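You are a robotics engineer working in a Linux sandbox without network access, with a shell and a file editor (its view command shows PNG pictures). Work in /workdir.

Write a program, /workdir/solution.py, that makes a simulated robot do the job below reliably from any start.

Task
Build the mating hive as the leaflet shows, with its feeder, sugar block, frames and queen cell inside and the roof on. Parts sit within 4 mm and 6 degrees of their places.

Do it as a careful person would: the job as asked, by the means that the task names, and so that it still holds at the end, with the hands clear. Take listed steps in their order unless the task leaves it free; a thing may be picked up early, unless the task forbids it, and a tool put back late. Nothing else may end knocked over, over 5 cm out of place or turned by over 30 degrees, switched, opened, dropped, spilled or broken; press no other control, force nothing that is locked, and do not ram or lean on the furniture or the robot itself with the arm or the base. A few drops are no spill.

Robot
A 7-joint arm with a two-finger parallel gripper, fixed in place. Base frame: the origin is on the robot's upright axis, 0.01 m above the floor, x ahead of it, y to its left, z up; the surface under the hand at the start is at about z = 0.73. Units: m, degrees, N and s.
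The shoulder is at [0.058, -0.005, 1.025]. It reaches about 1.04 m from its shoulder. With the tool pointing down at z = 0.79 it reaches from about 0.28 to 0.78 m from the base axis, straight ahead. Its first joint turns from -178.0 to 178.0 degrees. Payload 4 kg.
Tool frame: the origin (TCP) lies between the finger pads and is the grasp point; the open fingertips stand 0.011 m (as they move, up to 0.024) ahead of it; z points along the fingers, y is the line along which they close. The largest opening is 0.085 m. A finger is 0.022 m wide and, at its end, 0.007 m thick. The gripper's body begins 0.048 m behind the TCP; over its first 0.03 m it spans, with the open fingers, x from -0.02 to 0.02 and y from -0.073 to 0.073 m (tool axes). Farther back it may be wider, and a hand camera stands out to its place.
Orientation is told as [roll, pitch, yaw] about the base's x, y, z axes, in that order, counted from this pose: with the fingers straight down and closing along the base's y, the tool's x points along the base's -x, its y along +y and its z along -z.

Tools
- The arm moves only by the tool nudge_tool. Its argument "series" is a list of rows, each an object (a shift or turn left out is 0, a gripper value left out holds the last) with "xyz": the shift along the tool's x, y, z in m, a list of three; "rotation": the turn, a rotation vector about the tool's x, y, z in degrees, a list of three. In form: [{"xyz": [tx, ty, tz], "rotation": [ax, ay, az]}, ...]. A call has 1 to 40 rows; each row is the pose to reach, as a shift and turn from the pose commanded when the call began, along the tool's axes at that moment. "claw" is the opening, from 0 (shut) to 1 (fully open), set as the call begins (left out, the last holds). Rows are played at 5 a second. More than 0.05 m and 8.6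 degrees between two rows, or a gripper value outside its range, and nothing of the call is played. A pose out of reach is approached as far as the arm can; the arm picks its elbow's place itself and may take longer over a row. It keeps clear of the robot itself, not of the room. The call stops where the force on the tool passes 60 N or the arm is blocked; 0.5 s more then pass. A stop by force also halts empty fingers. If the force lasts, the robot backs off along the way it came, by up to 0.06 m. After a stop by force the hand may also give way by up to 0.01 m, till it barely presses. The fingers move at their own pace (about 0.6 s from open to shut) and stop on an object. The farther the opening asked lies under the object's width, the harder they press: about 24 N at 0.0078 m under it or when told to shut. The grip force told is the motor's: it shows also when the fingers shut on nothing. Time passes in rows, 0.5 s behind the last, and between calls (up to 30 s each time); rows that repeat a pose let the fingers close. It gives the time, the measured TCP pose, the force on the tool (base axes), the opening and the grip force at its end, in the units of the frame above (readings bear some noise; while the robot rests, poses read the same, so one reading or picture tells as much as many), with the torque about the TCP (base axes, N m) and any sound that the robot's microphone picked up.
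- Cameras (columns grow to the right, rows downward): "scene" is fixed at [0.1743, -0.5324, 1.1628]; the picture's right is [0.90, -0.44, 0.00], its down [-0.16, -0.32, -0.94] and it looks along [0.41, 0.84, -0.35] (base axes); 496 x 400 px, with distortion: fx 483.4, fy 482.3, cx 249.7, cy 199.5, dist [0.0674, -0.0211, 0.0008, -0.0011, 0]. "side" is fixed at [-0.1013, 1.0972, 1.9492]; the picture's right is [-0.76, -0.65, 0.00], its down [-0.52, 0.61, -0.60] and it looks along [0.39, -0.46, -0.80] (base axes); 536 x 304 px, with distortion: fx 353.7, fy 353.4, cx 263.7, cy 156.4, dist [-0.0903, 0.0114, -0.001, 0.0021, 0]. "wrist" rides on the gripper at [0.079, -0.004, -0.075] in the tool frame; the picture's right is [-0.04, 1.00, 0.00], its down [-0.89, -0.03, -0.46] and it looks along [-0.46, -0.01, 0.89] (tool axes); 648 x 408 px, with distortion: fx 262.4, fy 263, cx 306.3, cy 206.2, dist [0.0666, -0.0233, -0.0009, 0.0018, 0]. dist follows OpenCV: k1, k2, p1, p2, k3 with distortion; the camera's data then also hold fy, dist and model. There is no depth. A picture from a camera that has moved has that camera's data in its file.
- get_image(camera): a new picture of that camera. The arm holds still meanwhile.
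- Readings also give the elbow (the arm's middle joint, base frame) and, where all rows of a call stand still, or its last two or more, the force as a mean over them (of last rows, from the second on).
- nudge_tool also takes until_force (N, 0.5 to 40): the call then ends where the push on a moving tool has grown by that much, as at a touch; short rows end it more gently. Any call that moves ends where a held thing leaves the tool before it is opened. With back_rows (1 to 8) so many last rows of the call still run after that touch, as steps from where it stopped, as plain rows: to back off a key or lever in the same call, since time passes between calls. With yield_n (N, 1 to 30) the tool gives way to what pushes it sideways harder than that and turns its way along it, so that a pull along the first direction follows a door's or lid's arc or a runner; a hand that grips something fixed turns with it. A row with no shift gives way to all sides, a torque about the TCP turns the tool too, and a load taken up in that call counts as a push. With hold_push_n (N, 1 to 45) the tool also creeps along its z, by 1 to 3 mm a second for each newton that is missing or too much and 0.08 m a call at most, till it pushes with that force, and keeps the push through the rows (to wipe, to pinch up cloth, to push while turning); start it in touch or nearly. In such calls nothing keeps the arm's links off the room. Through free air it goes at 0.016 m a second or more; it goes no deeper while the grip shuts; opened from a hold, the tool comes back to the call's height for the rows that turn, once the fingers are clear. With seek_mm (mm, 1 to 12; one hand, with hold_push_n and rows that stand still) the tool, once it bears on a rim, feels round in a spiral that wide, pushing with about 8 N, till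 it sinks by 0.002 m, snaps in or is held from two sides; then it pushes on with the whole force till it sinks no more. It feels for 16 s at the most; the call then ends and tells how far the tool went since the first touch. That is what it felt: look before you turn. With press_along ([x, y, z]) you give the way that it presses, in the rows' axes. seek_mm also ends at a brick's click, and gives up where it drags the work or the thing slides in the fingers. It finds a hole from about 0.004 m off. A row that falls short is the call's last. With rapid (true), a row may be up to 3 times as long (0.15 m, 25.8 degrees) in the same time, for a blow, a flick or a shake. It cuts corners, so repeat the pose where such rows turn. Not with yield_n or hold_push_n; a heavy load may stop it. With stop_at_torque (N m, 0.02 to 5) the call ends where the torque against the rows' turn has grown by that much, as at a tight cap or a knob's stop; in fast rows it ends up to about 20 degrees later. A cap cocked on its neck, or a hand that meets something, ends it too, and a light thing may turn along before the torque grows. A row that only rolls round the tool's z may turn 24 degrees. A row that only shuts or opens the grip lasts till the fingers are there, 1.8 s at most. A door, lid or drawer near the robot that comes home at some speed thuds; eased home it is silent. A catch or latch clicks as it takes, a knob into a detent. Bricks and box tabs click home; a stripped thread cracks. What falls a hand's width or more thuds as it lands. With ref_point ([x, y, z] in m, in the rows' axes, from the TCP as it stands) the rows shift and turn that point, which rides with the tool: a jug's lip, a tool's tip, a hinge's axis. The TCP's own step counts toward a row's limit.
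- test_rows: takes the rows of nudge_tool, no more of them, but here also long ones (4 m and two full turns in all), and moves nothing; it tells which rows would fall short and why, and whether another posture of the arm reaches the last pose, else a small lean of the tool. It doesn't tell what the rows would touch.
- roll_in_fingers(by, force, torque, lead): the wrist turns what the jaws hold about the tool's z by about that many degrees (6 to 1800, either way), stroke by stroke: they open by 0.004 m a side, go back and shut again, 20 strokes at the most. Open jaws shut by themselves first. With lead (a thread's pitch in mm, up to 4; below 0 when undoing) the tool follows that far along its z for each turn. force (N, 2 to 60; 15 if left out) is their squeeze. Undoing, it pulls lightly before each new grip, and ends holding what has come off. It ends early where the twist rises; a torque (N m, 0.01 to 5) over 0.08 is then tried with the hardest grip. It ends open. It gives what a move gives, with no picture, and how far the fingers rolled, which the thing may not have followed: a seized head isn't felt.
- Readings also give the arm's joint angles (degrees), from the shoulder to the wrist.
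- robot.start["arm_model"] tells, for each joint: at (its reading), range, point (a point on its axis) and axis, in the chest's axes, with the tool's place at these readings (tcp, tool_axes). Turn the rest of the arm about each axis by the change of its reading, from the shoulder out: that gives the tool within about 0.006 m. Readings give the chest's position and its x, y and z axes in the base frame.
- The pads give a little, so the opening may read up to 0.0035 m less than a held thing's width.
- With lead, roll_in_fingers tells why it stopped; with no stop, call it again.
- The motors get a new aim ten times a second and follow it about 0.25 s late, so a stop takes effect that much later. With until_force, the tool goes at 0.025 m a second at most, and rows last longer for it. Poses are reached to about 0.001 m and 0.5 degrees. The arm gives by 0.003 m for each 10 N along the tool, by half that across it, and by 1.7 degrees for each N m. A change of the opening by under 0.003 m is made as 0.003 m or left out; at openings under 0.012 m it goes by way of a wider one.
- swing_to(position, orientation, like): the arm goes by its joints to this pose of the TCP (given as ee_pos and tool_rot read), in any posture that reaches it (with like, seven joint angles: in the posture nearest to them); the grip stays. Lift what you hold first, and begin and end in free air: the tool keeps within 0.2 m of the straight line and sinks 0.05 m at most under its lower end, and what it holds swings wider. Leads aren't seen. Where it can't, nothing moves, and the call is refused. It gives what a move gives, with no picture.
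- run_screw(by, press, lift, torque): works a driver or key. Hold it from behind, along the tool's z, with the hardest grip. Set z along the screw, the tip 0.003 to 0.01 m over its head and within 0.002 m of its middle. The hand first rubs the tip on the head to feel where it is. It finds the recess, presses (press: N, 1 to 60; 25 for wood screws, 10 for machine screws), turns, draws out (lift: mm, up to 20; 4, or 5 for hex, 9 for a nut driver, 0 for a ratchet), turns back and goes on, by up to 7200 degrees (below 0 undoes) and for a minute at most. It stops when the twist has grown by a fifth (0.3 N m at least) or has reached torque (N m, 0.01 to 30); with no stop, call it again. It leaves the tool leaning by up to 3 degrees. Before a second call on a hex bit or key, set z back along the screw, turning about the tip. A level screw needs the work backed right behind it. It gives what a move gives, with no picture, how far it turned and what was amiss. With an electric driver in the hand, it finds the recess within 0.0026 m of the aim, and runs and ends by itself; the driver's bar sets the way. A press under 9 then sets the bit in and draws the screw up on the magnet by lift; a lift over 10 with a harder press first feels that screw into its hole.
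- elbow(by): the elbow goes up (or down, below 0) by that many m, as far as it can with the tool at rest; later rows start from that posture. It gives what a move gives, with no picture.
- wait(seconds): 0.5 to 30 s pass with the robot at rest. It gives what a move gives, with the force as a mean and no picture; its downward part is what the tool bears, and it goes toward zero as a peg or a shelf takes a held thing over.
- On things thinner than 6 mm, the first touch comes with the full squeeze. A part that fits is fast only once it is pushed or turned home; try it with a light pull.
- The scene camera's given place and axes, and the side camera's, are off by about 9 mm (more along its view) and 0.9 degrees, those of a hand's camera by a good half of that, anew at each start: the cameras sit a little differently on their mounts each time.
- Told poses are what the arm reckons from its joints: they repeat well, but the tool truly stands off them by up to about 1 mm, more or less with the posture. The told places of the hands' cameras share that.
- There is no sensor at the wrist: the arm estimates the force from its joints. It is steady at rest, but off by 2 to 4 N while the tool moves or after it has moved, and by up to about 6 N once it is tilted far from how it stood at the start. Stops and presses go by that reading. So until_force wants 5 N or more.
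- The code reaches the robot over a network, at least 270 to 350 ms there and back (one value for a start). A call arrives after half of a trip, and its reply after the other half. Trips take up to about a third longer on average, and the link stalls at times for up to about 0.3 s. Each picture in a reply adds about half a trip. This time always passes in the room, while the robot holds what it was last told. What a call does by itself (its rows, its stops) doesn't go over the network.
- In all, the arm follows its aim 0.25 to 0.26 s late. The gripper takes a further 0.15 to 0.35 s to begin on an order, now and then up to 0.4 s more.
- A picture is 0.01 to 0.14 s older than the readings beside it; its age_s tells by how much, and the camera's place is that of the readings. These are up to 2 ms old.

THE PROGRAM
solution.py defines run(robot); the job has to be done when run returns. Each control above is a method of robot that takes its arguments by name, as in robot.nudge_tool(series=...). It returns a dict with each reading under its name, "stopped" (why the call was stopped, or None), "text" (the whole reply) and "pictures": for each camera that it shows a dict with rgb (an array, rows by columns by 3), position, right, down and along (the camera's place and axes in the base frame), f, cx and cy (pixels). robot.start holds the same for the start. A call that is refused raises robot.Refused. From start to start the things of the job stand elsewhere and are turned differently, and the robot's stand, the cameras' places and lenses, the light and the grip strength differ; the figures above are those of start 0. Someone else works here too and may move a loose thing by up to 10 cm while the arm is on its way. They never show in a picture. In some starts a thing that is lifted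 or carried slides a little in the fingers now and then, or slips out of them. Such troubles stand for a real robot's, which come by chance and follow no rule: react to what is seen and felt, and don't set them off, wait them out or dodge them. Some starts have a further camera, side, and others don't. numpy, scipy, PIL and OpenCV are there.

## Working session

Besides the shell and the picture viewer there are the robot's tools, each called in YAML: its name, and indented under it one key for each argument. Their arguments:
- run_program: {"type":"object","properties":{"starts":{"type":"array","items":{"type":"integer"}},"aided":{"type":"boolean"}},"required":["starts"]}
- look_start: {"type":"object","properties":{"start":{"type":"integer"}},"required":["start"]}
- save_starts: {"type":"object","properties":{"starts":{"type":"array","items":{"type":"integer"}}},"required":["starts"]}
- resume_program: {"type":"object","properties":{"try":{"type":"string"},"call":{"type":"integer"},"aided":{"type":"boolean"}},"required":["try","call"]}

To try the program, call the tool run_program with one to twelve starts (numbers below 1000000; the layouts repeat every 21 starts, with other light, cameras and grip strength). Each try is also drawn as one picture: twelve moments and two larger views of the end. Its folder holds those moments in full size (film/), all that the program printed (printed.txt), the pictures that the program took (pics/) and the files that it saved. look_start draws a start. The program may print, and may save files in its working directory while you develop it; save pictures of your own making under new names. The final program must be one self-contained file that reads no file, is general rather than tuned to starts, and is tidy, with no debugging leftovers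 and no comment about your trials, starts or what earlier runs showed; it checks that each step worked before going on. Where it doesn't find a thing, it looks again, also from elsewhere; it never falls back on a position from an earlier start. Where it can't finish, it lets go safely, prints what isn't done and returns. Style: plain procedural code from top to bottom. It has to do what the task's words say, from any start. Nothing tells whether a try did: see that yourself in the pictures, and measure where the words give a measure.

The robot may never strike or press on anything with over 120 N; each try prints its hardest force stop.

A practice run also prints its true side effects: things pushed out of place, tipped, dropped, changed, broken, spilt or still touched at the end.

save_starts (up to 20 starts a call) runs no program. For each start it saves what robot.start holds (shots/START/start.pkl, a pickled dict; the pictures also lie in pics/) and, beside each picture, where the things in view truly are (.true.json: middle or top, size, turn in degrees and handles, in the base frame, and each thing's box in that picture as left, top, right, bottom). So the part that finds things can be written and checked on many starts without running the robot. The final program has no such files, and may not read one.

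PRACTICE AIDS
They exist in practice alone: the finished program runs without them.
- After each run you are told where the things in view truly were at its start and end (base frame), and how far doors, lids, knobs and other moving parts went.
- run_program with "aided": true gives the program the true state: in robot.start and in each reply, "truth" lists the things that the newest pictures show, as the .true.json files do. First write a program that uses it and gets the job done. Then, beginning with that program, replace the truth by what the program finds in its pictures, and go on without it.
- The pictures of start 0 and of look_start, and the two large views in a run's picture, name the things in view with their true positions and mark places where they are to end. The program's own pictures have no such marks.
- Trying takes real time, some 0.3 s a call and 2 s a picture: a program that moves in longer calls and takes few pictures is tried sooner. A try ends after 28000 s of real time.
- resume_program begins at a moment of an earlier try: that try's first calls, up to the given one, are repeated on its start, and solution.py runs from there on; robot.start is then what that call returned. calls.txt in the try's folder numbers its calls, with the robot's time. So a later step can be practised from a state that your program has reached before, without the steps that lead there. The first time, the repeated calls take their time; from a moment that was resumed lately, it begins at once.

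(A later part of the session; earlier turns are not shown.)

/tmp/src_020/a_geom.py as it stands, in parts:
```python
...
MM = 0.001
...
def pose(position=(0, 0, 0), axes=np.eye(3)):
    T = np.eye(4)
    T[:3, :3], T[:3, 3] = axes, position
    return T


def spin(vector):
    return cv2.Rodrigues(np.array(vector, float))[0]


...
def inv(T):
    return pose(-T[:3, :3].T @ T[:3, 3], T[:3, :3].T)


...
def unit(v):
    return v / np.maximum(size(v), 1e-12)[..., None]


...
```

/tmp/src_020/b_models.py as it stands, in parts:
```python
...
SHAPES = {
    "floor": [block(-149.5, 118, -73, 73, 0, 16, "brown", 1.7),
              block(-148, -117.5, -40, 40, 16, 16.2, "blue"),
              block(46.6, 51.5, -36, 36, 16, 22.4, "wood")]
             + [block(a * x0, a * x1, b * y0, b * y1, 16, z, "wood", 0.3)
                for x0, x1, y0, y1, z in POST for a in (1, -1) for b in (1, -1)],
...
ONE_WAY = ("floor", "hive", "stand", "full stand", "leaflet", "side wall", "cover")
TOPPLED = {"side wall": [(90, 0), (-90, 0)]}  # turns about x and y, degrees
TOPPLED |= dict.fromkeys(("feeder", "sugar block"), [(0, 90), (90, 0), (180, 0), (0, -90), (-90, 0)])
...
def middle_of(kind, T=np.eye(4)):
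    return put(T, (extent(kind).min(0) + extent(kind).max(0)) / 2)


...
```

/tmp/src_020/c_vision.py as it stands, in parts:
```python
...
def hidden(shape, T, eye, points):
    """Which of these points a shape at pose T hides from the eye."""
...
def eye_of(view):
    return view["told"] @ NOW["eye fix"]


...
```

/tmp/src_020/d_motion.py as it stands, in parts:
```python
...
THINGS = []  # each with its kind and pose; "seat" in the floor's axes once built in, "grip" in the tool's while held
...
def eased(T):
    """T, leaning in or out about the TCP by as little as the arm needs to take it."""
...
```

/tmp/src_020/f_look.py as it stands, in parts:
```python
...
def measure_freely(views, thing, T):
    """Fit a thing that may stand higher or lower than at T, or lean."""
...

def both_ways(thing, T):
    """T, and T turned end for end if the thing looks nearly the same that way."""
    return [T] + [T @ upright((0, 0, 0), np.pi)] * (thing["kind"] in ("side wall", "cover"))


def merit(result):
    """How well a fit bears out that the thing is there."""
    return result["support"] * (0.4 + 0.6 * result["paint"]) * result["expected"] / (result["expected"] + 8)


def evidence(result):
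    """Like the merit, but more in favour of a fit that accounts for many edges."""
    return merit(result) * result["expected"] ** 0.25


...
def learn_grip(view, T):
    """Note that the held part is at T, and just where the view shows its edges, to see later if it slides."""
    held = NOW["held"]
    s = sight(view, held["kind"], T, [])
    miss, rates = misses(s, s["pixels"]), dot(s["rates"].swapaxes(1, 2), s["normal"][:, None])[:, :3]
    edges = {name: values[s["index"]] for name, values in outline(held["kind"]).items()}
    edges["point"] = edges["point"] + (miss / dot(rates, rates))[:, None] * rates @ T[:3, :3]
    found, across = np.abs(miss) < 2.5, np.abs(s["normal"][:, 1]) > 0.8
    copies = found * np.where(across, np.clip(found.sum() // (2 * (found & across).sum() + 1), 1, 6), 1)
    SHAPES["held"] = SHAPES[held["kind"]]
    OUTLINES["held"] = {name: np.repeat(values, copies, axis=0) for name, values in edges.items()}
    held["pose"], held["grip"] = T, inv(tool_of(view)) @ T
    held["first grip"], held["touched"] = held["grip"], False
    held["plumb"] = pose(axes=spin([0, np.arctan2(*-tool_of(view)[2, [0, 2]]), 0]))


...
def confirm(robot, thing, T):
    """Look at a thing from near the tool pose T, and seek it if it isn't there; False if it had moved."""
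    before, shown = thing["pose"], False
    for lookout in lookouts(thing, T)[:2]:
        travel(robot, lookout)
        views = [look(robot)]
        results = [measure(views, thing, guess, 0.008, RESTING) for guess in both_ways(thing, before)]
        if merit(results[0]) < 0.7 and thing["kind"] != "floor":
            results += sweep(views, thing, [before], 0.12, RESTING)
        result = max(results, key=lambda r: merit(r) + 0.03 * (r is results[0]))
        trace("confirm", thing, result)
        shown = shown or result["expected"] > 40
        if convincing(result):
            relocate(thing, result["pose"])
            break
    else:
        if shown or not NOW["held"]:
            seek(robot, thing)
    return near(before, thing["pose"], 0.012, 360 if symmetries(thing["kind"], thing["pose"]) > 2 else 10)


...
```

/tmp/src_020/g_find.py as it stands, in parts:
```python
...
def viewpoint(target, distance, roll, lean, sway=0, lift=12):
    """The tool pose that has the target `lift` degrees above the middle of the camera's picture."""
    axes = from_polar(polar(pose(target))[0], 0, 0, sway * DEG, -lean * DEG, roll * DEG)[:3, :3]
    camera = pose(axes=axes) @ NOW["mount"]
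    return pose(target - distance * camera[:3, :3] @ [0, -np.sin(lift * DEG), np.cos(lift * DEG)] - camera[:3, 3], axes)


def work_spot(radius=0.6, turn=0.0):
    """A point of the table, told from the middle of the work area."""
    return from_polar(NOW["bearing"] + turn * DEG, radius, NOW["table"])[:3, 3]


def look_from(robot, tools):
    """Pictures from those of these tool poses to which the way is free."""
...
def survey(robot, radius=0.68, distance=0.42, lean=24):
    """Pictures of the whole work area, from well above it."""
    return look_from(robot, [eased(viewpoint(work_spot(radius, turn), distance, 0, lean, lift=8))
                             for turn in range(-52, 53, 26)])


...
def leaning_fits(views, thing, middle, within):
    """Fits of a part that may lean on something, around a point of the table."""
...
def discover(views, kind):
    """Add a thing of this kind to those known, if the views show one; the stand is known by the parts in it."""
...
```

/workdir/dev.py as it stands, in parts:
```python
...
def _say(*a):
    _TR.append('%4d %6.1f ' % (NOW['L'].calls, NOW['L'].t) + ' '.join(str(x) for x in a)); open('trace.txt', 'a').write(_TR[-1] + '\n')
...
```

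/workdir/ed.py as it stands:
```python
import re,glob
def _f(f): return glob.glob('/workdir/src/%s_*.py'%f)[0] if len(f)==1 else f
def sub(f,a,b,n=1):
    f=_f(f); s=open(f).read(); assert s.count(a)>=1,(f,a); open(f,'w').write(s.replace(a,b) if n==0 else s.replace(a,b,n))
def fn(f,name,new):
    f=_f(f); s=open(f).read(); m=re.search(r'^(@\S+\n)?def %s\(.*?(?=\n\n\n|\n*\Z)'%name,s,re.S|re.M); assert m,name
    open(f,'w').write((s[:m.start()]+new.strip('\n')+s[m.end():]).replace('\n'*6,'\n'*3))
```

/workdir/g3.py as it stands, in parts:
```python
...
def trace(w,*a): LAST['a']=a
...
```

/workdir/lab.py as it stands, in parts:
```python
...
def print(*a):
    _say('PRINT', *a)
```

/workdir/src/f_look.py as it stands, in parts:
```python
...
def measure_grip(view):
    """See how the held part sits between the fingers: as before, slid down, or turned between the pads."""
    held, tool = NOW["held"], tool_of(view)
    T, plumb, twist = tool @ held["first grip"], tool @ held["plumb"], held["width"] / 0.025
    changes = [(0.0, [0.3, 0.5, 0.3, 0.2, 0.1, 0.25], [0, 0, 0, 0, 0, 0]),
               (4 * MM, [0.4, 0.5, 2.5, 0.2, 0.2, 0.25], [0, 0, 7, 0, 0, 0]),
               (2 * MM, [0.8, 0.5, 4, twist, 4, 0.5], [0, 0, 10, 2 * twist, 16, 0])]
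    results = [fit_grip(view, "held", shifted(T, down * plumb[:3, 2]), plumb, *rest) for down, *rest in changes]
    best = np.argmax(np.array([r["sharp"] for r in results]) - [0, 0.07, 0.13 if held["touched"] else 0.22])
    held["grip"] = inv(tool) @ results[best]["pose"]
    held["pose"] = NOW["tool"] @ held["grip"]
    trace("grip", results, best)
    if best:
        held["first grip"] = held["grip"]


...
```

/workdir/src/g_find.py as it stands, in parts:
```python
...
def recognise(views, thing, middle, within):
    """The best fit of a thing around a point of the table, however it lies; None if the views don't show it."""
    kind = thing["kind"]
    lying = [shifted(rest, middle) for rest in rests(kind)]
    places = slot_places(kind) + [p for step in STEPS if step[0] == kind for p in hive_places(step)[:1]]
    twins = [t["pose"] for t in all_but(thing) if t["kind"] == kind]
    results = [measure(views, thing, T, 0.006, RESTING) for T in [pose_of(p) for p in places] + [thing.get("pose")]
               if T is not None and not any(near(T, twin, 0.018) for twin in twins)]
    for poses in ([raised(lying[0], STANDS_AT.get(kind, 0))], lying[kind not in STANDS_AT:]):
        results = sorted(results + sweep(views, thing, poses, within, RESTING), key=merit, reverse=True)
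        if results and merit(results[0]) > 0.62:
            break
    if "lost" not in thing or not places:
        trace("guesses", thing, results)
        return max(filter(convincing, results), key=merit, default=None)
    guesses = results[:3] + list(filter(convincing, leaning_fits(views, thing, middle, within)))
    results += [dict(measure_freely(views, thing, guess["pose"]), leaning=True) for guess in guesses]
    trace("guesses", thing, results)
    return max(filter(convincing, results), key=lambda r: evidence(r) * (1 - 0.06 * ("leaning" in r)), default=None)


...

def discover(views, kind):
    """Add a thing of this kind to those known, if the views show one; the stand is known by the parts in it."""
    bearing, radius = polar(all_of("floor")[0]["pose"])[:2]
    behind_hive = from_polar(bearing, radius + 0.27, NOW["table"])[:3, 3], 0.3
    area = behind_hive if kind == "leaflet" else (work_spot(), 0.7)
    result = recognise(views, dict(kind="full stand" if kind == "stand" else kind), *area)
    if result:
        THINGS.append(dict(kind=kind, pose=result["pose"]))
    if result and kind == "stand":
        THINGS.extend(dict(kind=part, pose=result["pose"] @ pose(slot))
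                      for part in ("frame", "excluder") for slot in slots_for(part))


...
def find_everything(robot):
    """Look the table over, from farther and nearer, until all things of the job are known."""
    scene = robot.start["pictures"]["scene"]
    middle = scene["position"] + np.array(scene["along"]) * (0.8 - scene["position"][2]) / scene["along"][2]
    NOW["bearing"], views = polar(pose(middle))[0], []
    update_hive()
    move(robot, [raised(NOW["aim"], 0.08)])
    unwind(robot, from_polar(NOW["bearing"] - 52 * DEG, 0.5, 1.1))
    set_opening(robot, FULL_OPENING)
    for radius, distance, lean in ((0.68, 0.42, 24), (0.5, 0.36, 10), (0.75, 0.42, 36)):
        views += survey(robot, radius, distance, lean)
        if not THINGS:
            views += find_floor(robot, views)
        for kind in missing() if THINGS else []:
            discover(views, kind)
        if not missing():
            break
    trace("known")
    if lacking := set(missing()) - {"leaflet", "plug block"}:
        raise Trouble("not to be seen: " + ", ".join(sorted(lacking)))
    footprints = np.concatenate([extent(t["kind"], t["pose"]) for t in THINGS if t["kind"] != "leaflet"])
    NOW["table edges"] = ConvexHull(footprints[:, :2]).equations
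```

View /workdir/v/a.png

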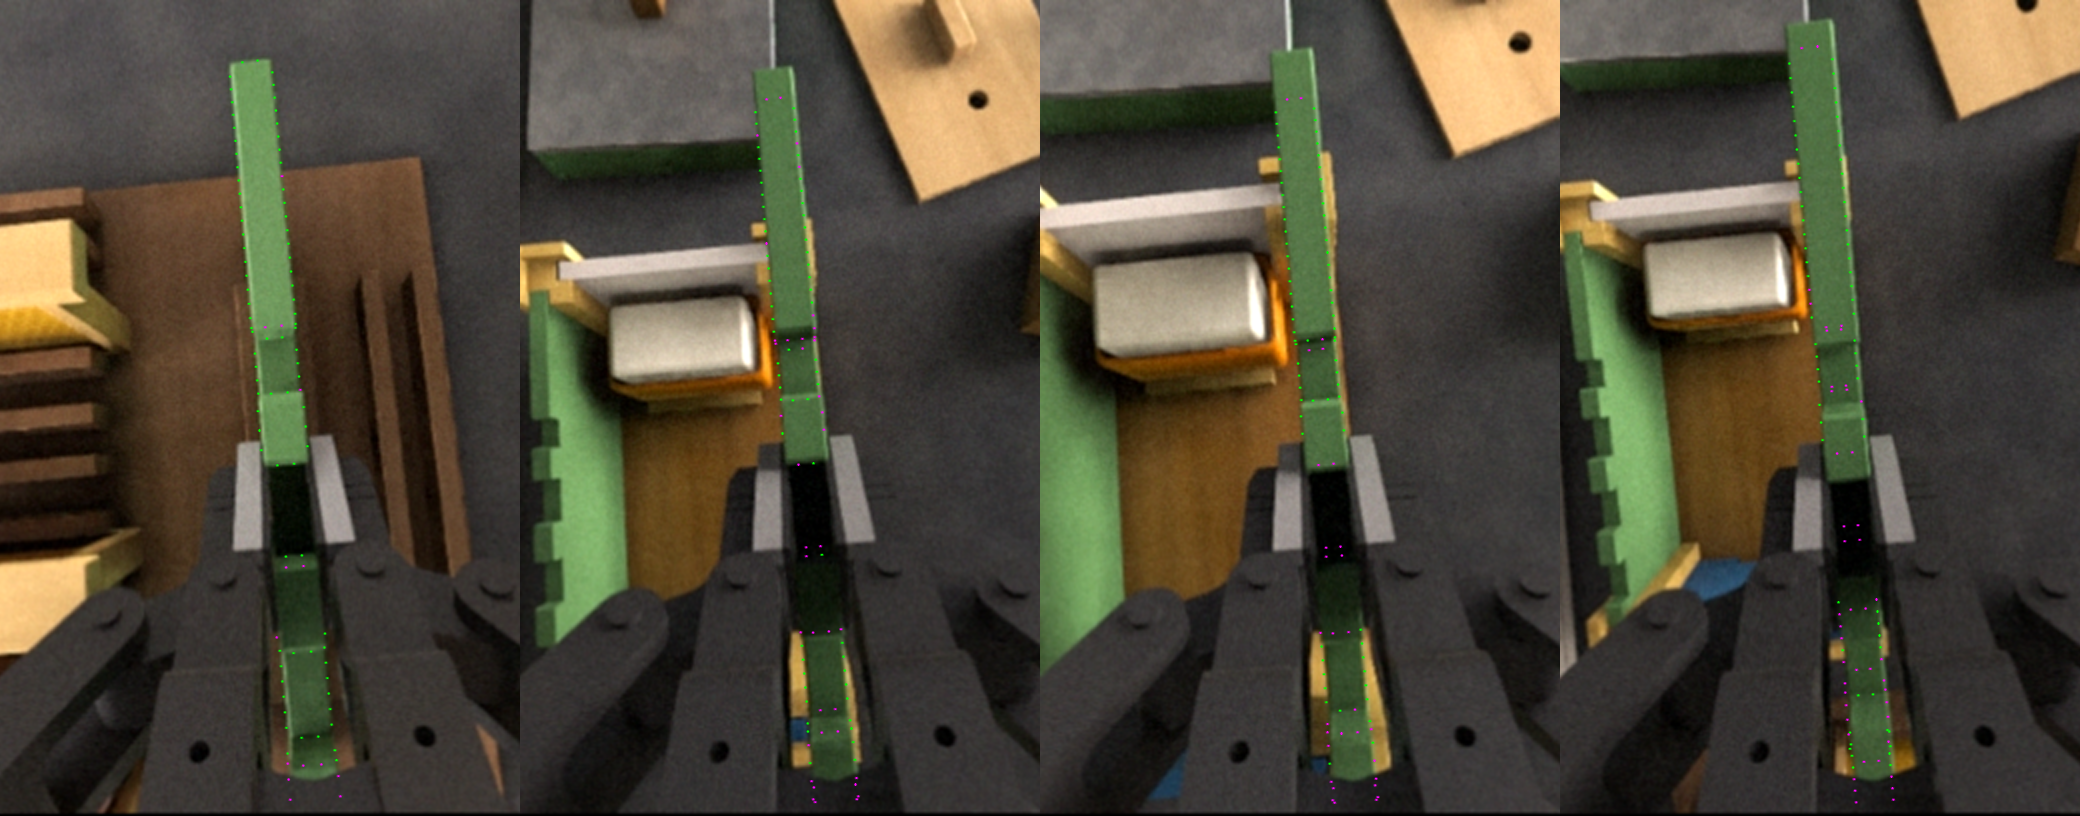

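```bash
cd /workdir && time python g3.py runs/020* runs/017* | cut -c1-110 | tail -60
```

```text
98 83 feeder w46 [-1.2  3.2 -4.8] 179.7/7 0.42 0.44 0.49 0
98 84 feeder w46 [-1.2  3.3 -5.1] 179.8/7 0.41 0.43 0.48 0
98 85 feeder w46 [-1.6  3.3 -5.5] 179.8/7 0.4 0.43 0.49 0
98 86 feeder w46 [-1.5  2.8 -4.9] 179.5/7 0.4 0.42 0.49 0
98 87 feeder w46 [-0.8  4.1 -5.4] 179.6/7 0.26 0.37 0.41 1
98 88 feeder w46 [-1.1  3.2 -6.3] 179.8/7 0.37 0.38 0.43 0
98 89 feeder w46 [-1.5  3.6 -5.7] 179.7/6 0.37 0.37 0.43 0
98 90 feeder w46 [-1.0  3.3 -5.4] 179.8/7 0.37 0.37 0.42 0
98 91 feeder w46 [-1.6  3.6 -5.1] 179.6/6 0.37 0.37 0.43 0
98 92 feeder w46 [-1.2  3.8 -5.8] 179.8/6 0.36 0.37 0.39 0
98 93 feeder w46 [-1.6  3.2 -5.2] 179.6/5 0.36 0.36 0.44 0
98 94 feeder w46 [-1.6  3.2 -4.7] 179.8/5 0.37 0.37 0.42 0
98 95 feeder w46 [-0.9  3.3 -5.1] 179.6/5 0.36 0.36 0.42 0
98 96 feeder w46 [-1.2  3.6 -5.3] 179.8/5 0.38 0.39 0.46 0
98 97 feeder w46 [-0.5  3.3 -5.1] 179.7/5 0.35 0.37 0.42 0
98 98 feeder w46 [-1.4  3.6 -5.3] 179.6/5 0.36 0.36 0.43 0
98 99 feeder w46 [-1.5  3.2 -4.8] 179.6/4 0.36 0.37 0.45 0
98 100 feeder w46 [-1.3  3.5 -5.0] 179.7/5 0.36 0.36 0.46 0
98 101 feeder w46 [-1.5  3.2 -4.8] 179.5/4 0.35 0.36 0.4 0
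98 102 feeder w46 [-1.5  3.4 -5.5] 179.7/5 0.36 0.37 0.43 0
98 103 feeder w46 [-1.3  3.5 -4.6] 179.7/4 0.33 0.33 0.44 0
98 104 feeder w46 [-1.4  3.8 -5.1] 179.9/4 0.36 0.35 0.45 0
98 105 feeder w46 [-1.2  2.8 -5.1] 179.7/4 0.34 0.34 0.46 0
98 109 feeder w46 [-1.2  2.1 -1.9] 95.1/88 0.15 0.41 0.57 2
98 110 feeder w46 [-1.8  1.6 -2.1] 90.1/94 0.54 0.56 0.66 0
98 111 feeder w46 [-1.7  1.5 -2.5] 90.1/94 0.55 0.55 0.63 0
98 112 feeder w46 [-0.5  1.2 -2.2] 179.9/4 0.59 0.59 0.56 0
98 113 feeder w46 [-0.6  1.8 -2.1] 179.8/3 0.58 0.58 0.63 0
98 114 feeder w46 [-0.2  1.1 -2.1] 179.4/3 0.59 0.59 0.65 0
98 126 feeder w46 [-2.1 -0.3 -0.9] 90.5/89 0.76 0.76 0.79 0
98 127 feeder w46 [-1.1  0.1 -0.6] 90.4/89 0.77 0.78 0.81 0
98 130 feeder w46 [-0.8  0.2 -0.8] 179.8/0 0.96 0.95 0.96 0
98 131 feeder w46 [-0.3 -0.1 -0.5] 179.8/0 0.97 0.97 0.97 0
98 132 feeder w46 [-0.4 -0.1 -0.3] 179.9/0 0.97 0.97 0.97 0
98 148 feeder w46 [-0.1 -0.1 -0.4] 179.8/0 0.95 0.95 0.96 0
98 149 feeder w46 [ 0.3 -0.3 -0.9] 179.8/0 0.96 0.96 0.96 0
98 150 feeder w46 [ 0.1  0.0 -0.0] 179.9/0 0.97 0.97 0.97 0
98 166 feeder w46 [ 0.5  0.4 -0.0] 179.5/0 0.94 0.94 0.94 0
98 167 feeder w46 [-0.2  0.8  0.2] 179.5/0 0.97 0.97 0.97 0
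98 168 feeder w46 [-0.0  0.7 -0.0] 179.8/0 0.97 0.97 0.97 0
98 172 feeder w46 [-0.4  4.3 -3.6] 90.1/88 0.33 0.38 0.54 0
98 173 feeder w46 [-1.3  1.4 -2.7] 96.1/88 0.33 0.38 0.54 2
98 174 feeder w46 [ 0.2  1.1 -3.1] 179.6/4 0.55 0.54 0.56 0
98 175 feeder w46 [ 0.0  1.4 -2.8] 179.2/3 0.56 0.57 0.58 0
75 25 sugar bl w36 [1.6 1.6 0.7] 0.3/0 0.82 0.82 0.84 0
75 43 entrance w8 [ 0.4 -2.4 -0.3] 0.3/0 0.72 0.8 0.83 1
75 44 entrance w8 [1.0 0.4 2.1] 1.8/0 0.56 0.57 0.76 2
75 104 cover w16 [-2.1  1.3  0.6] 0.5/1 0.88 0.88 0.88 0
75 105 cover w16 [-2.2  0.9  0.3] 0.1/0 0.87 0.87 0.87 0
75 106 cover w16 [-2.3  0.7  0.1] 0.2/0 0.82 0.82 0.82 0
75 114 bung w33 [-2.2 -0.2  0.8] 0.0/0 0.59 0.6 0.58 0
77 67 end wall w8 [ 0.6 -4.5 -3.6] 4.3/0 0.43 0.41 0.56 2
81 35 end wall w9 [ 0.1  5.7 -5.5] 4.5/0 0.45 0.46 0.65 2
81 44 entrance w8 [ 0.0  2.0 -1.8] 2.1/0 0.61 0.62 0.77 2
83 129 bung w33 [ 0.5 -0.2  0.1] 0.1/2 0.67 0.7 0.71 0
83 130 bung w33 [-0.2 -0.1 -0.0] 0.3/2 0.59 0.59 0.59 0
83 131 bung w33 [0.0 0.5 0.7] 0.3/2 0.7 0.7 0.72 0
83 132 bung w33 [0.1 0.5 0.7] 0.4/2 0.7 0.71 0.71 0
84 61 side wal w8 [-2.2 -1.1 -0.5] 0.1/0 0.66 0.66 0.66 0
1571 161 rms [1.469, 0.93, 2.543] 38.73163796681344 [1488   56   27]
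real	1m50.588s
user	3m30.469s
sys	0m5.441s
```

```bash
cd /workdir && python - <<'E'
import glob,re,numpy as np
v=[]
for f in glob.glob('runs/01[3457]*/trace.txt')+glob.glob('runs/020*/trace.txt'):
    if 'start98' in f: continue
    for m in re.finditer(r'SLID 1 \[([^\]]*)\]',open(f).read()):
        a=np.array(m[1].split(),float); v.append(np.linalg.norm(a[:3]))
print(np.sort(v).round(0))
E
python - <<'E'
from ed import *
sub('f','''               (2 * MM, [0.8, 0.5, 4, twist, 4, 0.5], [0, 0, 10, 2 * twist, 16, 0])]
''','''               (2 * MM, [0.8, 0.5, 4, twist, 4, 0.5], [0, 0, 10, 2 * twist, 16, 0]),
               (17 * MM, [0.8, 0.5, 4, 0.2, 2, 0.25], [0, 0, 8, 0, 6, 0])]
''')
sub('f','''[0, 0.07, 0.13 if held["touched"] else 0.22])''','''[0, 0.07, 0.13 if held["touched"] else 0.22, 0.16])''')
E
R=$(ls -d runs/020* runs/017* | grep -v start98); python g3.py $R | cut -c1-110 > /tmp/g3a.txt; grep -c . /tmp/g3a.txt; grep "^91" /tmp/g3a.txt | head -24; tail -1 /tmp/g3a.txt; grep " 3$" /tmp/g3a.txt
```

```text
[ 0.  0.  0.  0.  0.  0.  0.  0.  1.  1.  1.  1.  1.  1.  1.  1.  1.  1.
  1.  1.  1.  1.  1.  1.  1.  1.  1.  1.  1.  1.  1.  1.  1.  1.  1.  1.
  1.  1.  1.  1.  1.  1.  1.  1.  1.  1.  1.  1.  1.  1.  1.  1.  2.  2.
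  2.  2.  2.  2.  2.  2.  2.  3.  3.  3.  3.  3.  3.  3.  3.  3.  4.  4.
  4.  4.  4.  4.  4.  4.  4.  4.  4.  4.  4.  4.  5.  5.  5.  5.  6.  6.
  6.  6.  6.  6.  6.  6.  6.  7.  7.  7.  7.  8.  9. 13.]
79
91 36 end wall w8 [ 0.4  0.2 -2.9] 0.2/0 0.6 0.7 0.71 0.69 1
91 44 entrance w8 [-0.5 -1.8 -1.9] 1.9/0 0.56 0.6 0.73 0.71 2
91 45 entrance w8 [ 0.2 -1.6 -2.0] 0.4/0 0.57 0.58 0.65 0.37 0
91 80 side wal w8 [-2.0  1.2 -8.0] 0.1/2 0.46 0.53 0.58 0.57 1
91 81 side wal w8 [-1.3  1.0 -8.2] 0.1/2 0.52 0.53 0.57 0.53 0
91 82 side wal w8 [-1.6  0.8 -8.2] 0.1/2 0.49 0.54 0.53 0.55 0
91 83 side wal w8 [-4.4  1.1 -7.9] 0.2/7 0.53 0.54 0.55 0.43 0
91 84 side wal w8 [-4.2  0.9 -7.9] 0.3/7 0.51 0.52 0.52 0.46 0
91 85 side wal w8 [-4.1  1.1 -8.7] 0.1/7 0.53 0.54 0.55 0.53 0
91 86 side wal w8 [-4.5  1.6 -8.2] 0.2/7 0.55 0.56 0.58 0.52 0
91 87 side wal w8 [ -0.2   1.2 -10.0] 10.9/16 0.34 0.38 0.52 0.39 2
91 88 side wal w8 [ -0.1   0.9 -10.2] 0.3/5 0.41 0.45 0.44 0.41 0
91 89 side wal w8 [ 0.2  1.1 -9.7] 0.2/5 0.44 0.46 0.46 0.44 0
91 90 side wal w8 [-0.2  0.6 -9.6] 0.2/5 0.46 0.47 0.51 0.5 0
91 91 side wal w8 [ -4.1   1.4 -10.6] 0.2/11 0.37 0.42 0.49 0.48 0
91 92 side wal w8 [ 1.9  1.5 -6.3] 4.6/11 0.27 0.35 0.48 0.44 2
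91 93 side wal w8 [ 1.3  1.2 -6.8] 0.1/6 0.45 0.45 0.47 0.48 0
91 94 side wal w8 [ 1.2  0.7 -6.6] 0.1/6 0.45 0.45 0.49 0.47 0
91 95 side wal w8 [ 0.9  0.9 -6.2] 0.3/7 0.47 0.46 0.5 0.51 0
91 96 side wal w8 [ 1.1  1.4 -6.0] 0.1/7 0.42 0.46 0.5 0.45 0
91 97 side wal w8 [ 1.5  1.2 -6.6] 0.2/7 0.46 0.46 0.47 0.45 0
91 98 side wal w8 [ 1.2  1.5 -6.1] 0.2/7 0.5 0.5 0.52 0.49 0
91 99 side wal w8 [-5.3  1.6 -8.2] 0.6/19 0.3 0.29 0.43 0.31 0
91 100 side wal w8 [-5.7  0.7 -8.2] 0.1/19 0.3 0.31 0.39 0.25 0
1445 78 rms [1.501, 0.741, 2.434] 1.8093590513647062 [1375   53   16    1]
77 145 bung w33 [ 0.9 -0.5 -2.5] 2.1/0 0.33 0.4 0.5 0.51 3
```

```bash
cd /workdir && cp /tmp/src_020/f_look.py src/f_look.py && python - <<'E'
from ed import *
sub('f','''    copies = found * np.where(across, np.clip(found.sum() // (2 * (found & across).sum() + 1), 1, 6), 1)
''','''    beside = [s["points"] + side * 2 * MM * unit(rates) for side in (1, -1)]
    eye = eye_of(view)[:3, 3]
    ends = across & ~np.all([hidden(SHAPES[held["kind"]], T, eye, eye + 9 * (p - eye)) for p in beside], axis=0)
    copies = found * np.max([some * np.clip(found.sum() // (share * (found & some).sum() + 1), 1, most)
                             for some, share, most in ((found, 1, 1), (across, 3, 4), (ends, 3, 12))], axis=0)
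''')
E
R=$(ls -d runs/020* runs/017* | grep -v start98); python g3.py $R | cut -c1-110 > /tmp/g3b.txt;  grep "^91" /tmp/g3b.txt | head -24; tail -1 /tmp/g3b.txt; grep -vc "^91" /tmp/g3a.txt /tmp/g3b.txt
```

```text
91 36 end wall w8 [ 0.4  0.1 -3.0] 0.2/0 0.59 0.7 0.71 1
91 44 entrance w8 [-0.5 -1.8 -1.9] 1.9/0 0.55 0.59 0.72 2
91 45 entrance w8 [ 0.2 -1.6 -2.0] 0.4/0 0.58 0.6 0.65 0
91 80 side wal w8 [-2.1  1.0  4.7] 0.1/2 0.4 0.43 0.54 0
91 81 side wal w8 [-1.4  0.7  4.6] 0.1/2 0.39 0.41 0.45 0
91 82 side wal w8 [-1.6  0.4  4.5] 0.1/2 0.35 0.39 0.44 0
91 83 side wal w8 [-3.4  1.4  5.2] 0.2/7 0.46 0.46 0.52 0
91 84 side wal w8 [-4.4  1.0 -4.2] 0.2/7 0.27 0.44 0.46 1
91 85 side wal w8 [-4.5  1.1 -5.1] 0.1/7 0.43 0.44 0.56 0
91 86 side wal w8 [-4.8  1.6 -4.5] 0.2/7 0.41 0.46 0.47 0
91 87 side wal w8 [ 2.6  1.2 -7.4] 14.0/16 0.35 0.38 0.55 2
91 88 side wal w8 [ 2.6  0.9 -7.7] 3.0/5 0.49 0.49 0.5 0
91 89 side wal w8 [ 3.5  1.0 -7.1] 3.0/5 0.49 0.49 0.47 0
91 90 side wal w8 [ 2.3  0.6 -7.2] 3.1/5 0.6 0.59 0.57 0
91 91 side wal w8 [-1.1  1.4 -7.8] 3.2/11 0.37 0.36 0.41 0
91 92 side wal w8 [ 0.8  1.6 -4.0] 3.3/11 0.34 0.46 0.51 1
91 93 side wal w8 [ 0.1  1.3 -4.5] 1.3/6 0.48 0.48 0.49 0
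91 94 side wal w8 [ 0.2  0.7 -4.3] 1.3/6 0.4 0.44 0.44 0
91 95 side wal w8 [-0.1  0.9 -3.9] 1.1/7 0.51 0.53 0.54 0
91 96 side wal w8 [ 0.0  1.4 -3.7] 1.2/7 0.48 0.49 0.52 0
91 97 side wal w8 [ 0.4  1.2 -4.4] 1.2/7 0.52 0.53 0.56 0
91 98 side wal w8 [ 0.1  1.6 -3.7] 1.1/7 0.65 0.63 0.66 0
91 99 side wal w8 [-7.3  1.6 -7.4] 0.8/19 0.26 0.36 0.42 1
91 100 side wal w8 [-7.8  1.8 -7.3] 1.3/19 0.21 0.19 0.33 0
1449 89 rms [1.218, 0.916, 2.98] 2.2065859223853956 [1355   68   26]
/tmp/g3a.txt:39
/tmp/g3b.txt:46
```

```bash
cd /workdir && cp /tmp/src_020/f_look.py src/f_look.py && sed -n 110,150p src/b_models.py && python - <<'E'
from ed import *
fn('f','both_ways','''def both_ways(thing, T):
    """T, and T turned end for end or upside down if the thing looks nearly the same that way."""
    axis, middle = REVERSIBLE.get(thing["kind"]), pose(middle_of(thing["kind"]))
    return [T] if axis is None else [T, T @ middle @ pose(axes=spin(np.pi * np.eye(3)[axis])) @ inv(middle)]
''')
sub('b','''TOPPLED = {"side wall"''','''REVERSIBLE = {"side wall": 2, "cover": 2, "feeder": 0}  # axes of half turns that leave the outline as it is
TOPPLED = {"side wall"''')
sub('f','''key=lambda r: merit(r) + 0.03 * (r is results[0]))''','''key=lambda r: evidence(r) * (1 + 0.04 * (r is results[0])))''')
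fn('g','survey','''def survey(robot, farther=0.0):
    """Pictures of the whole work area from well above it: along its far side, and back along its near side."""
    stops = [(0.68, turn, 0.42, 24) for turn in range(-52, 53, 26)] + [(0.5, turn, 0.36, 10) for turn in (38, 0, -38)]
    return look_from(robot, [eased(viewpoint(work_spot(radius + farther, turn), distance, 0, lean + 150 * farther, lift=8))
                             for radius, turn, distance, lean in stops])
''')
sub('g','''        return max(filter(convincing, results), key=merit, default=None)
    guesses = results[:3] + list(filter(convincing, leaning_fits(views, thing, middle, within)))
    results += [dict(measure_freely(views, thing, guess["pose"]), leaning=True) for guess in guesses]
''','''XX''')
sub('g','''    if "lost" not in thing or not places:
        trace("guesses", thing, results)
XX''','''    if "lost" in thing and places:
        guesses = results[:3] + list(filter(convincing, leaning_fits(views, thing, middle, within)))
        results += [dict(measure_freely(views, thing, guess["pose"]), leaning=True) for guess in guesses]
''')
sub('g','''def discover(views, kind):
    """Add a thing of this kind to those known, if the views show one; the stand is known by the parts in it."""''','''def discover(views, kind, least):
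    """Add a thing of this kind to those known, if its fit has this merit; the stand is known by the parts in it."""''')
sub('g','''    if result:
        THINGS.append(dict(kind=kind, pose=result["pose"]))
    if result and kind == "stand":
''','''    if not result or merit(result) < least:
        return
    THINGS.append(dict(kind=kind, pose=result["pose"]))
    if kind == "stand":
''')
sub('g','''    for radius, distance, lean in ((0.68, 0.42, 24), (0.5, 0.36, 10), (0.75, 0.42, 36)):
        views += survey(robot, radius, distance, lean)
''','''    for farther, least in ((0.0, 0.52), (-0.06, 0.4), (0.07, 0.0)):
        views += survey(robot, farther)
''')
sub('g','discover(views, kind)\n        if not','discover(views, kind, least)\n        if not')
E
cat mk.sh; cat lab.py | head -60; sed -n 70,100p dev.py
```

```text
def extent(kind, T=np.eye(4)):
    """The corners of the blocks of a thing at pose T."""
    return corners(boxes(SHAPES[kind], T))


def middle_of(kind, T=np.eye(4)):
    return put(T, (extent(kind).min(0) + extent(kind).max(0)) / 2)


def grounded(kind, T, z=0.0):
    """T, raised or lowered until the thing's lowest corner is at height z."""
    return raised(T, z - extent(kind, T)[:, 2].min())


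def rests(kind):
    """The ways that a thing can lie on a level surface, upright first."""
    turns = [(60 if kind == "leaflet" else 0, 0)] + TOPPLED.get(kind, [])
    return [grounded(kind, pose(axes=spin([x * DEG, y * DEG, 0]))) for x, y in turns]


def clearance(first, second, enough=0.02):
    """The least distance between two sets of boxes (by separating axes), up to `enough`."""
    spans = [dot(np.abs(r[:, 6:].reshape(-1, 3, 3)).swapaxes(1, 2), r[:, None, 3:6]) for r in (first, second)]
    apart = np.abs(first[:, None, :3] - second[:, :3]) - spans[0][:, None] - spans[1]
    i, j = np.nonzero(apart.max(-1) < enough)
    if not len(i):
        return enough
    a, b = first[i, 6:].reshape(-1, 3, 3), second[j, 6:].reshape(-1, 3, 3)
    axes = np.concatenate([a, b, unit(np.cross(a[:, :, None], b[:, None])).reshape(-1, 9, 3)], 1)
    room = (np.abs(dot(axes, (first[i, :3] - second[j, :3])[:, None]))
            - dot(np.abs(axes @ a.swapaxes(1, 2)), first[i, None, 3:6])
            - dot(np.abs(axes @ b.swapaxes(1, 2)), second[j, None, 3:6]))
    return min(enough, np.where(size(axes) > 0.5, room, -1).max(1).min())
#!/bin/sh
cd /workdir; cat src/*.py "$@" > solution.py; python -m py_compile solution.py && wc -l solution.py


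# practice only: opens the fingers in mid-air to exercise the recovery
_LAB = dict(left=None, armed=False)
_play, _do_step, _shift = play, do_step, best_shift
def play(robot, poses, **options):
    held = NOW['held']
    if held and not options and _LAB['armed']:
        if _LAB['left'] is None: _LAB['left'] = _LAB['rng'].uniform(0.2, 0.42)
        P = np.array([NOW['aim']] + list(poses))[:, :3, 3]; d = np.cumsum(size(np.diff(P, axis=0)))
        if d[-1] > _LAB['left']:
            k = int(np.searchsorted(d, _LAB['left'])); _LAB.update(left=None, armed=False); w = held['width']
            if k > 1: _play(robot, poses[:k - 1])
            NOW['held'] = None
            _play(robot, poses[max(k - 1, 0):k + 2], claw=min(1, (w + 0.012) / FULL_OPENING))
            _play(robot, [NOW['aim']], claw=max(0, (w - SQUEEZE) / FULL_OPENING))
            NOW['held'] = held; held['pose'] = NOW['tool'] @ held['grip']; NOW['stopped'] = 'LAB DROP'
            return False
        _LAB['left'] -= d[-1]
    return _play(robot, poses, **options)
def best_shift(steps): return _shift(steps) if _LAB['armed'] or steps[0][0] == 'side wall' and not _LAB['walls'] else None
def do_step(robot, steps):
    kind = steps[0][0]
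    if 'rng' not in _LAB:
        _LAB['rng'] = np.random.default_rng(int(abs(robot.start['pictures']['wrist']['cx']) * 1000)); _LAB['walls'] = _LAB['rng'].random() < 0.45
    if kind not in (('end wall', 'entrance wall', 'side wall') if _LAB['walls'] else ('end wall', 'entrance wall', 'side wall', 'frame', 'excluder', 'cover')) or NOW['L'].t > 1100: return
    _LAB.update(left=None, armed=_LAB['walls'] or 'wall' not in kind)
    try: _do_step(robot, steps)
    except Trouble as e: print('LAB FAILED', e)
def print(*a):
    _say('PRINT', *a)
            if odd or (r.get('stopped') and 'row\'s line' not in r['stopped']): _say('!!', name, r.get('stopped'), odd)
            return r
        return call
def run(robot):
    L = _Log(robot); t0 = _time.time()
    try: _run(L)
    except Exception: _print(_tb.format_exc()[-700:]); _say(_tb.format_exc())
    finally:
        _pickle.dump(L.log, open('log.pkl', 'wb')); _print('real', round(_time.time() - t0), 'cpu', round(_time.process_time()), 'pictures', L.pics, 'sim', round(L.t))
```

```bash
cd /workdir && cat > sv.py <<'E'


def do_step(robot, steps): return
def print(*a): _say('PRINT', *a)
E
./mk.sh dev.py sv.py
```

```text
1964 solution.py
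```

run_program:
  starts: [98,119,140,120,121,122]
  aided: true

```text
start 98: the program ran to its end; ended at 86 s after 32 calls; force stops 0; side effects: none; picture: runs/021_start98/film.png
truly, at the start (base frame, m): hive floor middle [0.617, -0.24, 0.801], turned 169.0 degrees; notched hive wall middle [0.721, -0.005, 0.797], turned 80.0 degrees; notched hive wall middle [0.767, -0.001, 0.797], turned 79.0 degrees; entrance wall middle [0.634, 0.127, 0.797], turned 79.0 degrees; end wall middle [0.619, 0.048, 0.797], turned 79.0 degrees; comb frame middle [0.626, 0.087, 0.791], turned 79.0 degrees; comb frame middle [0.611, 0.009, 0.791], turned 79.0 degrees; comb frame middle [0.596, -0.07, 0.791], turned 79.0 degrees; queen excluder middle [0.604, -0.031, 0.791], turned 79.0 degrees; hive feeder middle [0.41, 0.008, 0.768], turned 42.0 degrees; sugar block middle [0.413, -0.109, 0.775], turned 76.0 degrees; inner cover middle [0.493, -0.524, 0.75], turned -91.0 degrees; queen cell middle [0.379, -0.2, 0.76], turned 73.0 degrees; feed hole bung middle [0.434, -0.232, 0.777], turned 70.0 degrees; hive roof middle [0.684, -0.532, 0.772], turned 80.0 degrees; plug block middle [0.437, -0.214, 0.756], turned -99.0 degrees
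truly, at the end (base frame, m): hive floor middle [0.617, -0.24, 0.801], turned 169.0 degrees; notched hive wall middle [0.721, -0.005, 0.797], turned 80.0 degrees; notched hive wall middle [0.767, -0.001, 0.797], turned 79.0 degrees; entrance wall middle [0.634, 0.127, 0.797], turned 79.0 degrees; end wall middle [0.619, 0.048, 0.797], turned 79.0 degrees; comb frame middle [0.626, 0.087, 0.791], turned 79.0 degrees; comb frame middle [0.611, 0.009, 0.791], turned 79.0 degrees; comb frame middle [0.596, -0.07, 0.791], turned 79.0 degrees; queen excluder middle [0.604, -0.031, 0.791], turned 79.0 degrees; hive feeder middle [0.41, 0.008, 0.768], turned 42.0 degrees; sugar block middle [0.413, -0.109, 0.775], turned 76.0 degrees; inner cover middle [0.493, -0.524, 0.75], turned -91.0 degrees; queen cell middle [0.379, -0.2, 0.76], turned 73.0 degrees; feed hole bung middle [0.434, -0.232, 0.777], turned 70.0 degrees; hive roof middle [0.684, -0.532, 0.772], turned 80.0 degrees; plug block middle [0.437, -0.214, 0.756], turned -99.0 degrees
real 359 cpu 109 pictures 13 sim 85

start 119: the program ran to its end; ended at 95 s after 32 calls; force stops 0; side effects: none; picture: runs/021_start119/film.png
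truly, at the start (base frame, m): hive floor middle [0.617, -0.24, 0.801], turned 169.0 degrees; notched hive wall middle [0.721, -0.005, 0.797], turned 80.0 degrees; notched hive wall middle [0.767, -0.001, 0.797], turned 79.0 degrees; entrance wall middle [0.634, 0.126, 0.797], turned 79.0 degrees; end wall middle [0.619, 0.048, 0.797], turned 79.0 degrees; comb frame middle [0.626, 0.087, 0.791], turned 79.0 degrees; comb frame middle [0.611, 0.008, 0.791], turned 79.0 degrees; comb frame middle [0.596, -0.07, 0.791], turned 79.0 degrees; queen excluder middle [0.604, -0.031, 0.791], turned 79.0 degrees; hive feeder middle [0.41, 0.008, 0.768], turned 42.0 degrees; sugar block middle [0.413, -0.109, 0.775], turned 76.0 degrees; inner cover middle [0.493, -0.524, 0.75], turned -91.0 degrees; queen cell middle [0.379, -0.2, 0.76], turned 73.0 degrees; feed hole bung middle [0.434, -0.232, 0.777], turned 70.0 degrees; hive roof middle [0.683, -0.532, 0.772], turned 80.0 degrees; plug block middle [0.437, -0.214, 0.756], turned -99.0 degrees
truly, at the end (base frame, m): hive floor middle [0.617, -0.24, 0.801], turned 169.0 degrees; notched hive wall middle [0.721, -0.005, 0.797], turned 80.0 degrees; notched hive wall middle [0.767, -0.001, 0.797], turned 79.0 degrees; entrance wall middle [0.634, 0.126, 0.797], turned 79.0 degrees; end wall middle [0.619, 0.048, 0.797], turned 79.0 degrees; comb frame middle [0.626, 0.087, 0.791], turned 79.0 degrees; comb frame middle [0.611, 0.008, 0.791], turned 79.0 degrees; comb frame middle [0.596, -0.07, 0.791], turned 79.0 degrees; queen excluder middle [0.604, -0.031, 0.791], turned 79.0 degrees; hive feeder middle [0.41, 0.008, 0.768], turned 42.0 degrees; sugar block middle [0.413, -0.109, 0.775], turned 76.0 degrees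; inner cover middle [0.493, -0.524, 0.75], turned -91.0 degrees; queen cell middle [0.379, -0.2, 0.76], turned 73.0 degrees; feed hole bung middle [0.434, -0.232, 0.777], turned 70.0 degrees; hive roof middle [0.683, -0.532, 0.772], turned 80.0 degrees; hive parts stand middle [0.664, 0.019, 0.754], turned -101.0 degrees
real 374 cpu 111 pictures 13 sim 94

start 140: the program ran to its end; ended at 85 s after 31 calls; force stops 0; side effects: none; picture: runs/021_start140/film.png
truly, at the start (base frame, m): hive floor middle [0.617, -0.24, 0.801], turned 169.0 degrees; notched hive wall middle [0.721, -0.005, 0.797], turned 80.0 degrees; notched hive wall middle [0.767, -0.001, 0.797], turned 79.0 degrees; entrance wall middle [0.634, 0.126, 0.797], turned 79.0 degrees; end wall middle [0.619, 0.048, 0.797], turned 79.0 degrees; comb frame middle [0.626, 0.087, 0.791], turned 79.0 degrees; comb frame middle [0.611, 0.008, 0.791], turned 79.0 degrees; comb frame middle [0.596, -0.07, 0.791], turned 79.0 degrees; queen excluder middle [0.604, -0.031, 0.791], turned 79.0 degrees; hive feeder middle [0.41, 0.008, 0.768], turned 42.0 degrees; sugar block middle [0.413, -0.109, 0.775], turned 76.0 degrees; inner cover middle [0.493, -0.524, 0.75], turned -91.0 degrees; queen cell middle [0.379, -0.2, 0.76], turned 73.0 degrees; feed hole bung middle [0.434, -0.232, 0.777], turned 70.0 degrees; hive roof middle [0.683, -0.532, 0.772], turned 80.0 degrees; hive parts stand middle [0.664, 0.019, 0.754], turned -101.0 degrees
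truly, at the end (base frame, m): hive floor middle [0.617, -0.24, 0.801], turned 169.0 degrees; notched hive wall middle [0.721, -0.005, 0.797], turned 80.0 degrees; notched hive wall middle [0.767, -0.001, 0.797], turned 79.0 degrees; entrance wall middle [0.634, 0.126, 0.797], turned 79.0 degrees; end wall middle [0.619, 0.048, 0.797], turned 79.0 degrees; comb frame middle [0.626, 0.087, 0.791], turned 79.0 degrees; comb frame middle [0.611, 0.008, 0.791], turned 79.0 degrees; comb frame middle [0.596, -0.07, 0.791], turned 79.0 degrees; queen excluder middle [0.604, -0.031, 0.791], turned 79.0 degrees; hive feeder middle [0.41, 0.008, 0.768], turned 42.0 degrees; sugar block middle [0.413, -0.109, 0.775], turned 76.0 degrees; inner cover middle [0.493, -0.524, 0.75], turned -91.0 degrees; queen cell middle [0.379, -0.2, 0.76], turned 73.0 degrees; feed hole bung middle [0.434, -0.232, 0.777], turned 70.0 degrees; hive roof middle [0.683, -0.532, 0.772], turned 80.0 degrees; hive parts stand middle [0.664, 0.019, 0.754], turned -101.0 degrees
real 382 cpu 126 pictures 13 sim 85

start 120: the program ran to its end; ended at 88 s after 32 calls; force stops 0; side effects: none; picture: runs/021_start120/film.png
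truly, at the start (base frame, m): hive floor middle [0.75, -0.136, 0.793], turned 83.0 degrees; notched hive wall middle [0.805, 0.191, 0.789], turned 89.0 degrees; notched hive wall middle [0.85, 0.18, 0.789], turned 89.0 degrees; entrance wall middle [0.696, 0.282, 0.789], turned 89.0 degrees; end wall middle [0.706, 0.202, 0.789], turned 89.0 degrees; comb frame middle [0.696, 0.242, 0.783], turned 89.0 degrees; comb frame middle [0.695, 0.162, 0.783], turned 89.0 degrees; comb frame middle [0.694, 0.082, 0.783], turned 89.0 degrees; queen excluder middle [0.694, 0.122, 0.783], turned -93.0 degrees; hive feeder middle [0.548, -0.123, 0.76], turned 147.0 degrees; sugar block middle [0.539, 0.212, 0.767], turned -21.0 degrees; inner cover middle [0.487, -0.44, 0.742], turned -111.0 degrees; queen cell middle [0.544, 0.013, 0.752], turned -66.0 degrees; feed hole bung middle [0.478, -0.212, 0.769], turned -72.0 degrees; hive roof middle [0.735, -0.403, 0.764], turned -17.0 degrees; plug block middle [0.472, -0.195, 0.748], turned -72.0 degrees
truly, at the end (base frame, m): hive floor middle [0.75, -0.136, 0.793], turned 83.0 degrees; notched hive wall middle [0.805, 0.191, 0.789], turned 89.0 degrees; notched hive wall middle [0.85, 0.18, 0.789], turned 89.0 degrees; entrance wall middle [0.696, 0.282, 0.789], turned 89.0 degrees; end wall middle [0.706, 0.202, 0.789], turned 89.0 degrees; comb frame middle [0.696, 0.242, 0.783], turned 89.0 degrees; comb frame middle [0.695, 0.162, 0.783], turned 89.0 degrees; comb frame middle [0.694, 0.082, 0.783], turned 89.0 degrees; queen excluder middle [0.694, 0.122, 0.783], turned -93.0 degrees; hive feeder middle [0.548, -0.123, 0.76], turned 147.0 degrees; sugar block middle [0.539, 0.212, 0.767], turned -21.0 degrees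; inner cover middle [0.487, -0.44, 0.742], turned -111.0 degrees; queen cell middle [0.544, 0.013, 0.752], turned -66.0 degrees; feed hole bung middle [0.478, -0.212, 0.769], turned -72.0 degrees; hive roof middle [0.735, -0.403, 0.764], turned -17.0 degrees; hive parts stand middle [0.745, 0.182, 0.746], turned -91.0 degrees
real 373 cpu 116 pictures 13 sim 87

start 121: the program ran to its end; ended at 94 s after 31 calls; force stops 0; side effects: none; picture: runs/021_start121/film.png
truly, at the start (base frame, m): hive floor middle [0.628, -0.073, 0.803], turned -68.0 degrees; notched hive wall middle [0.577, 0.243, 0.8], turned 95.0 degrees; notched hive wall middle [0.622, 0.248, 0.8], turned 95.0 degrees; entrance wall middle [0.466, 0.253, 0.8], turned 95.0 degrees; end wall middle [0.459, 0.333, 0.8], turned -85.0 degrees; comb frame middle [0.462, 0.293, 0.794], turned 95.0 degrees; comb frame middle [0.47, 0.213, 0.794], turned 95.0 degrees; comb frame middle [0.477, 0.133, 0.794], turned 95.0 degrees; queen excluder middle [0.474, 0.173, 0.794], turned -86.0 degrees; hive feeder middle [0.763, -0.007, 0.771], turned -132.0 degrees; sugar block middle [0.484, -0.179, 0.778], turned -5.0 degrees; inner cover middle [0.584, -0.472, 0.753], turned -78.0 degrees; queen cell middle [0.847, -0.179, 0.763], turned -112.0 degrees; feed hole bung middle [0.745, 0.112, 0.78], turned -112.0 degrees; hive roof middle [0.751, -0.433, 0.774], turned -84.0 degrees
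truly, at the end (base frame, m): hive floor middle [0.628, -0.073, 0.803], turned -68.0 degrees; notched hive wall middle [0.577, 0.243, 0.8], turned 95.0 degrees; notched hive wall middle [0.622, 0.248, 0.8], turned 95.0 degrees; entrance wall middle [0.466, 0.253, 0.8], turned 95.0 degrees; end wall middle [0.459, 0.333, 0.8], turned -85.0 degrees; comb frame middle [0.462, 0.293, 0.794], turned 95.0 degrees; comb frame middle [0.47, 0.213, 0.794], turned 95.0 degrees; comb frame middle [0.477, 0.133, 0.794], turned 95.0 degrees; queen excluder middle [0.474, 0.173, 0.794], turned -86.0 degrees; hive feeder middle [0.763, -0.007, 0.771], turned -132.0 degrees; sugar block middle [0.484, -0.179, 0.778], turned -5.0 degrees; inner cover middle [0.584, -0.472, 0.753], turned -78.0 degrees; queen cell middle [0.847, -0.179, 0.763], turned -112.0 degrees; feed hole bung middle [0.745, 0.112, 0.78], turned -112.0 degrees; hive roof middle [0.751, -0.433, 0.774], turned -84.0 degrees; plug block middle [0.758, 0.125, 0.759], turned -134.0 degrees
real 379 cpu 119 pictures 13 sim 93

start 122: the program ran to its end; ended at 88 s after 32 calls; force stops 0; side effects: none; picture: runs/021_start122/film.png
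truly, at the start (base frame, m): hive floor middle [0.578, -0.234, 0.809], turned -111.0 degrees; notched hive wall middle [0.686, 0.109, 0.806], turned 93.0 degrees; notched hive wall middle [0.731, 0.112, 0.806], turned 93.0 degrees; entrance wall middle [0.572, 0.204, 0.806], turned -87.0 degrees; end wall middle [0.576, 0.124, 0.806], turned -87.0 degrees; comb frame middle [0.574, 0.164, 0.799], turned 93.0 degrees; comb frame middle [0.577, 0.084, 0.799], turned 93.0 degrees; comb frame middle [0.581, 0.004, 0.799], turned 93.0 degrees; queen excluder middle [0.579, 0.044, 0.799], turned -86.0 degrees; hive feeder middle [0.454, -0.17, 0.777], turned 141.0 degrees; sugar block middle [0.728, -0.294, 0.784], turned -128.0 degrees; inner cover middle [0.388, -0.444, 0.759], turned -113.0 degrees; queen cell middle [0.494, -0.088, 0.769], turned 101.0 degrees; feed hole bung middle [0.431, -0.038, 0.786], turned 152.0 degrees; hive roof middle [0.573, -0.537, 0.78], turned -110.0 degrees; plug block middle [0.428, -0.056, 0.765], turned 78.0 degrees
truly, at the end (base frame, m): hive floor middle [0.578, -0.234, 0.809], turned -111.0 degrees; notched hive wall middle [0.686, 0.109, 0.806], turned 93.0 degrees; notched hive wall middle [0.731, 0.112, 0.806], turned 93.0 degrees; entrance wall middle [0.572, 0.204, 0.806], turned -87.0 degrees; end wall middle [0.576, 0.124, 0.806], turned -87.0 degrees; comb frame middle [0.574, 0.164, 0.799], turned 93.0 degrees; comb frame middle [0.577, 0.084, 0.799], turned 93.0 degrees; comb frame middle [0.581, 0.004, 0.799], turned 93.0 degrees; queen excluder middle [0.579, 0.044, 0.799], turned -86.0 degrees; hive feeder middle [0.454, -0.17, 0.777], turned 141.0 degrees; sugar block middle [0.728, -0.294, 0.784], turned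 -128.0 degrees; inner cover middle [0.388, -0.444, 0.759], turned -113.0 degrees; queen cell middle [0.494, -0.088, 0.769], turned 101.0 degrees; feed hole bung middle [0.431, -0.038, 0.786], turned 152.0 degrees; hive roof middle [0.573, -0.537, 0.78], turned -110.0 degrees; plug block middle [0.428, -0.056, 0.765], turned 78.0 degrees
real 355 cpu 108 pictures 13 sim 87
```

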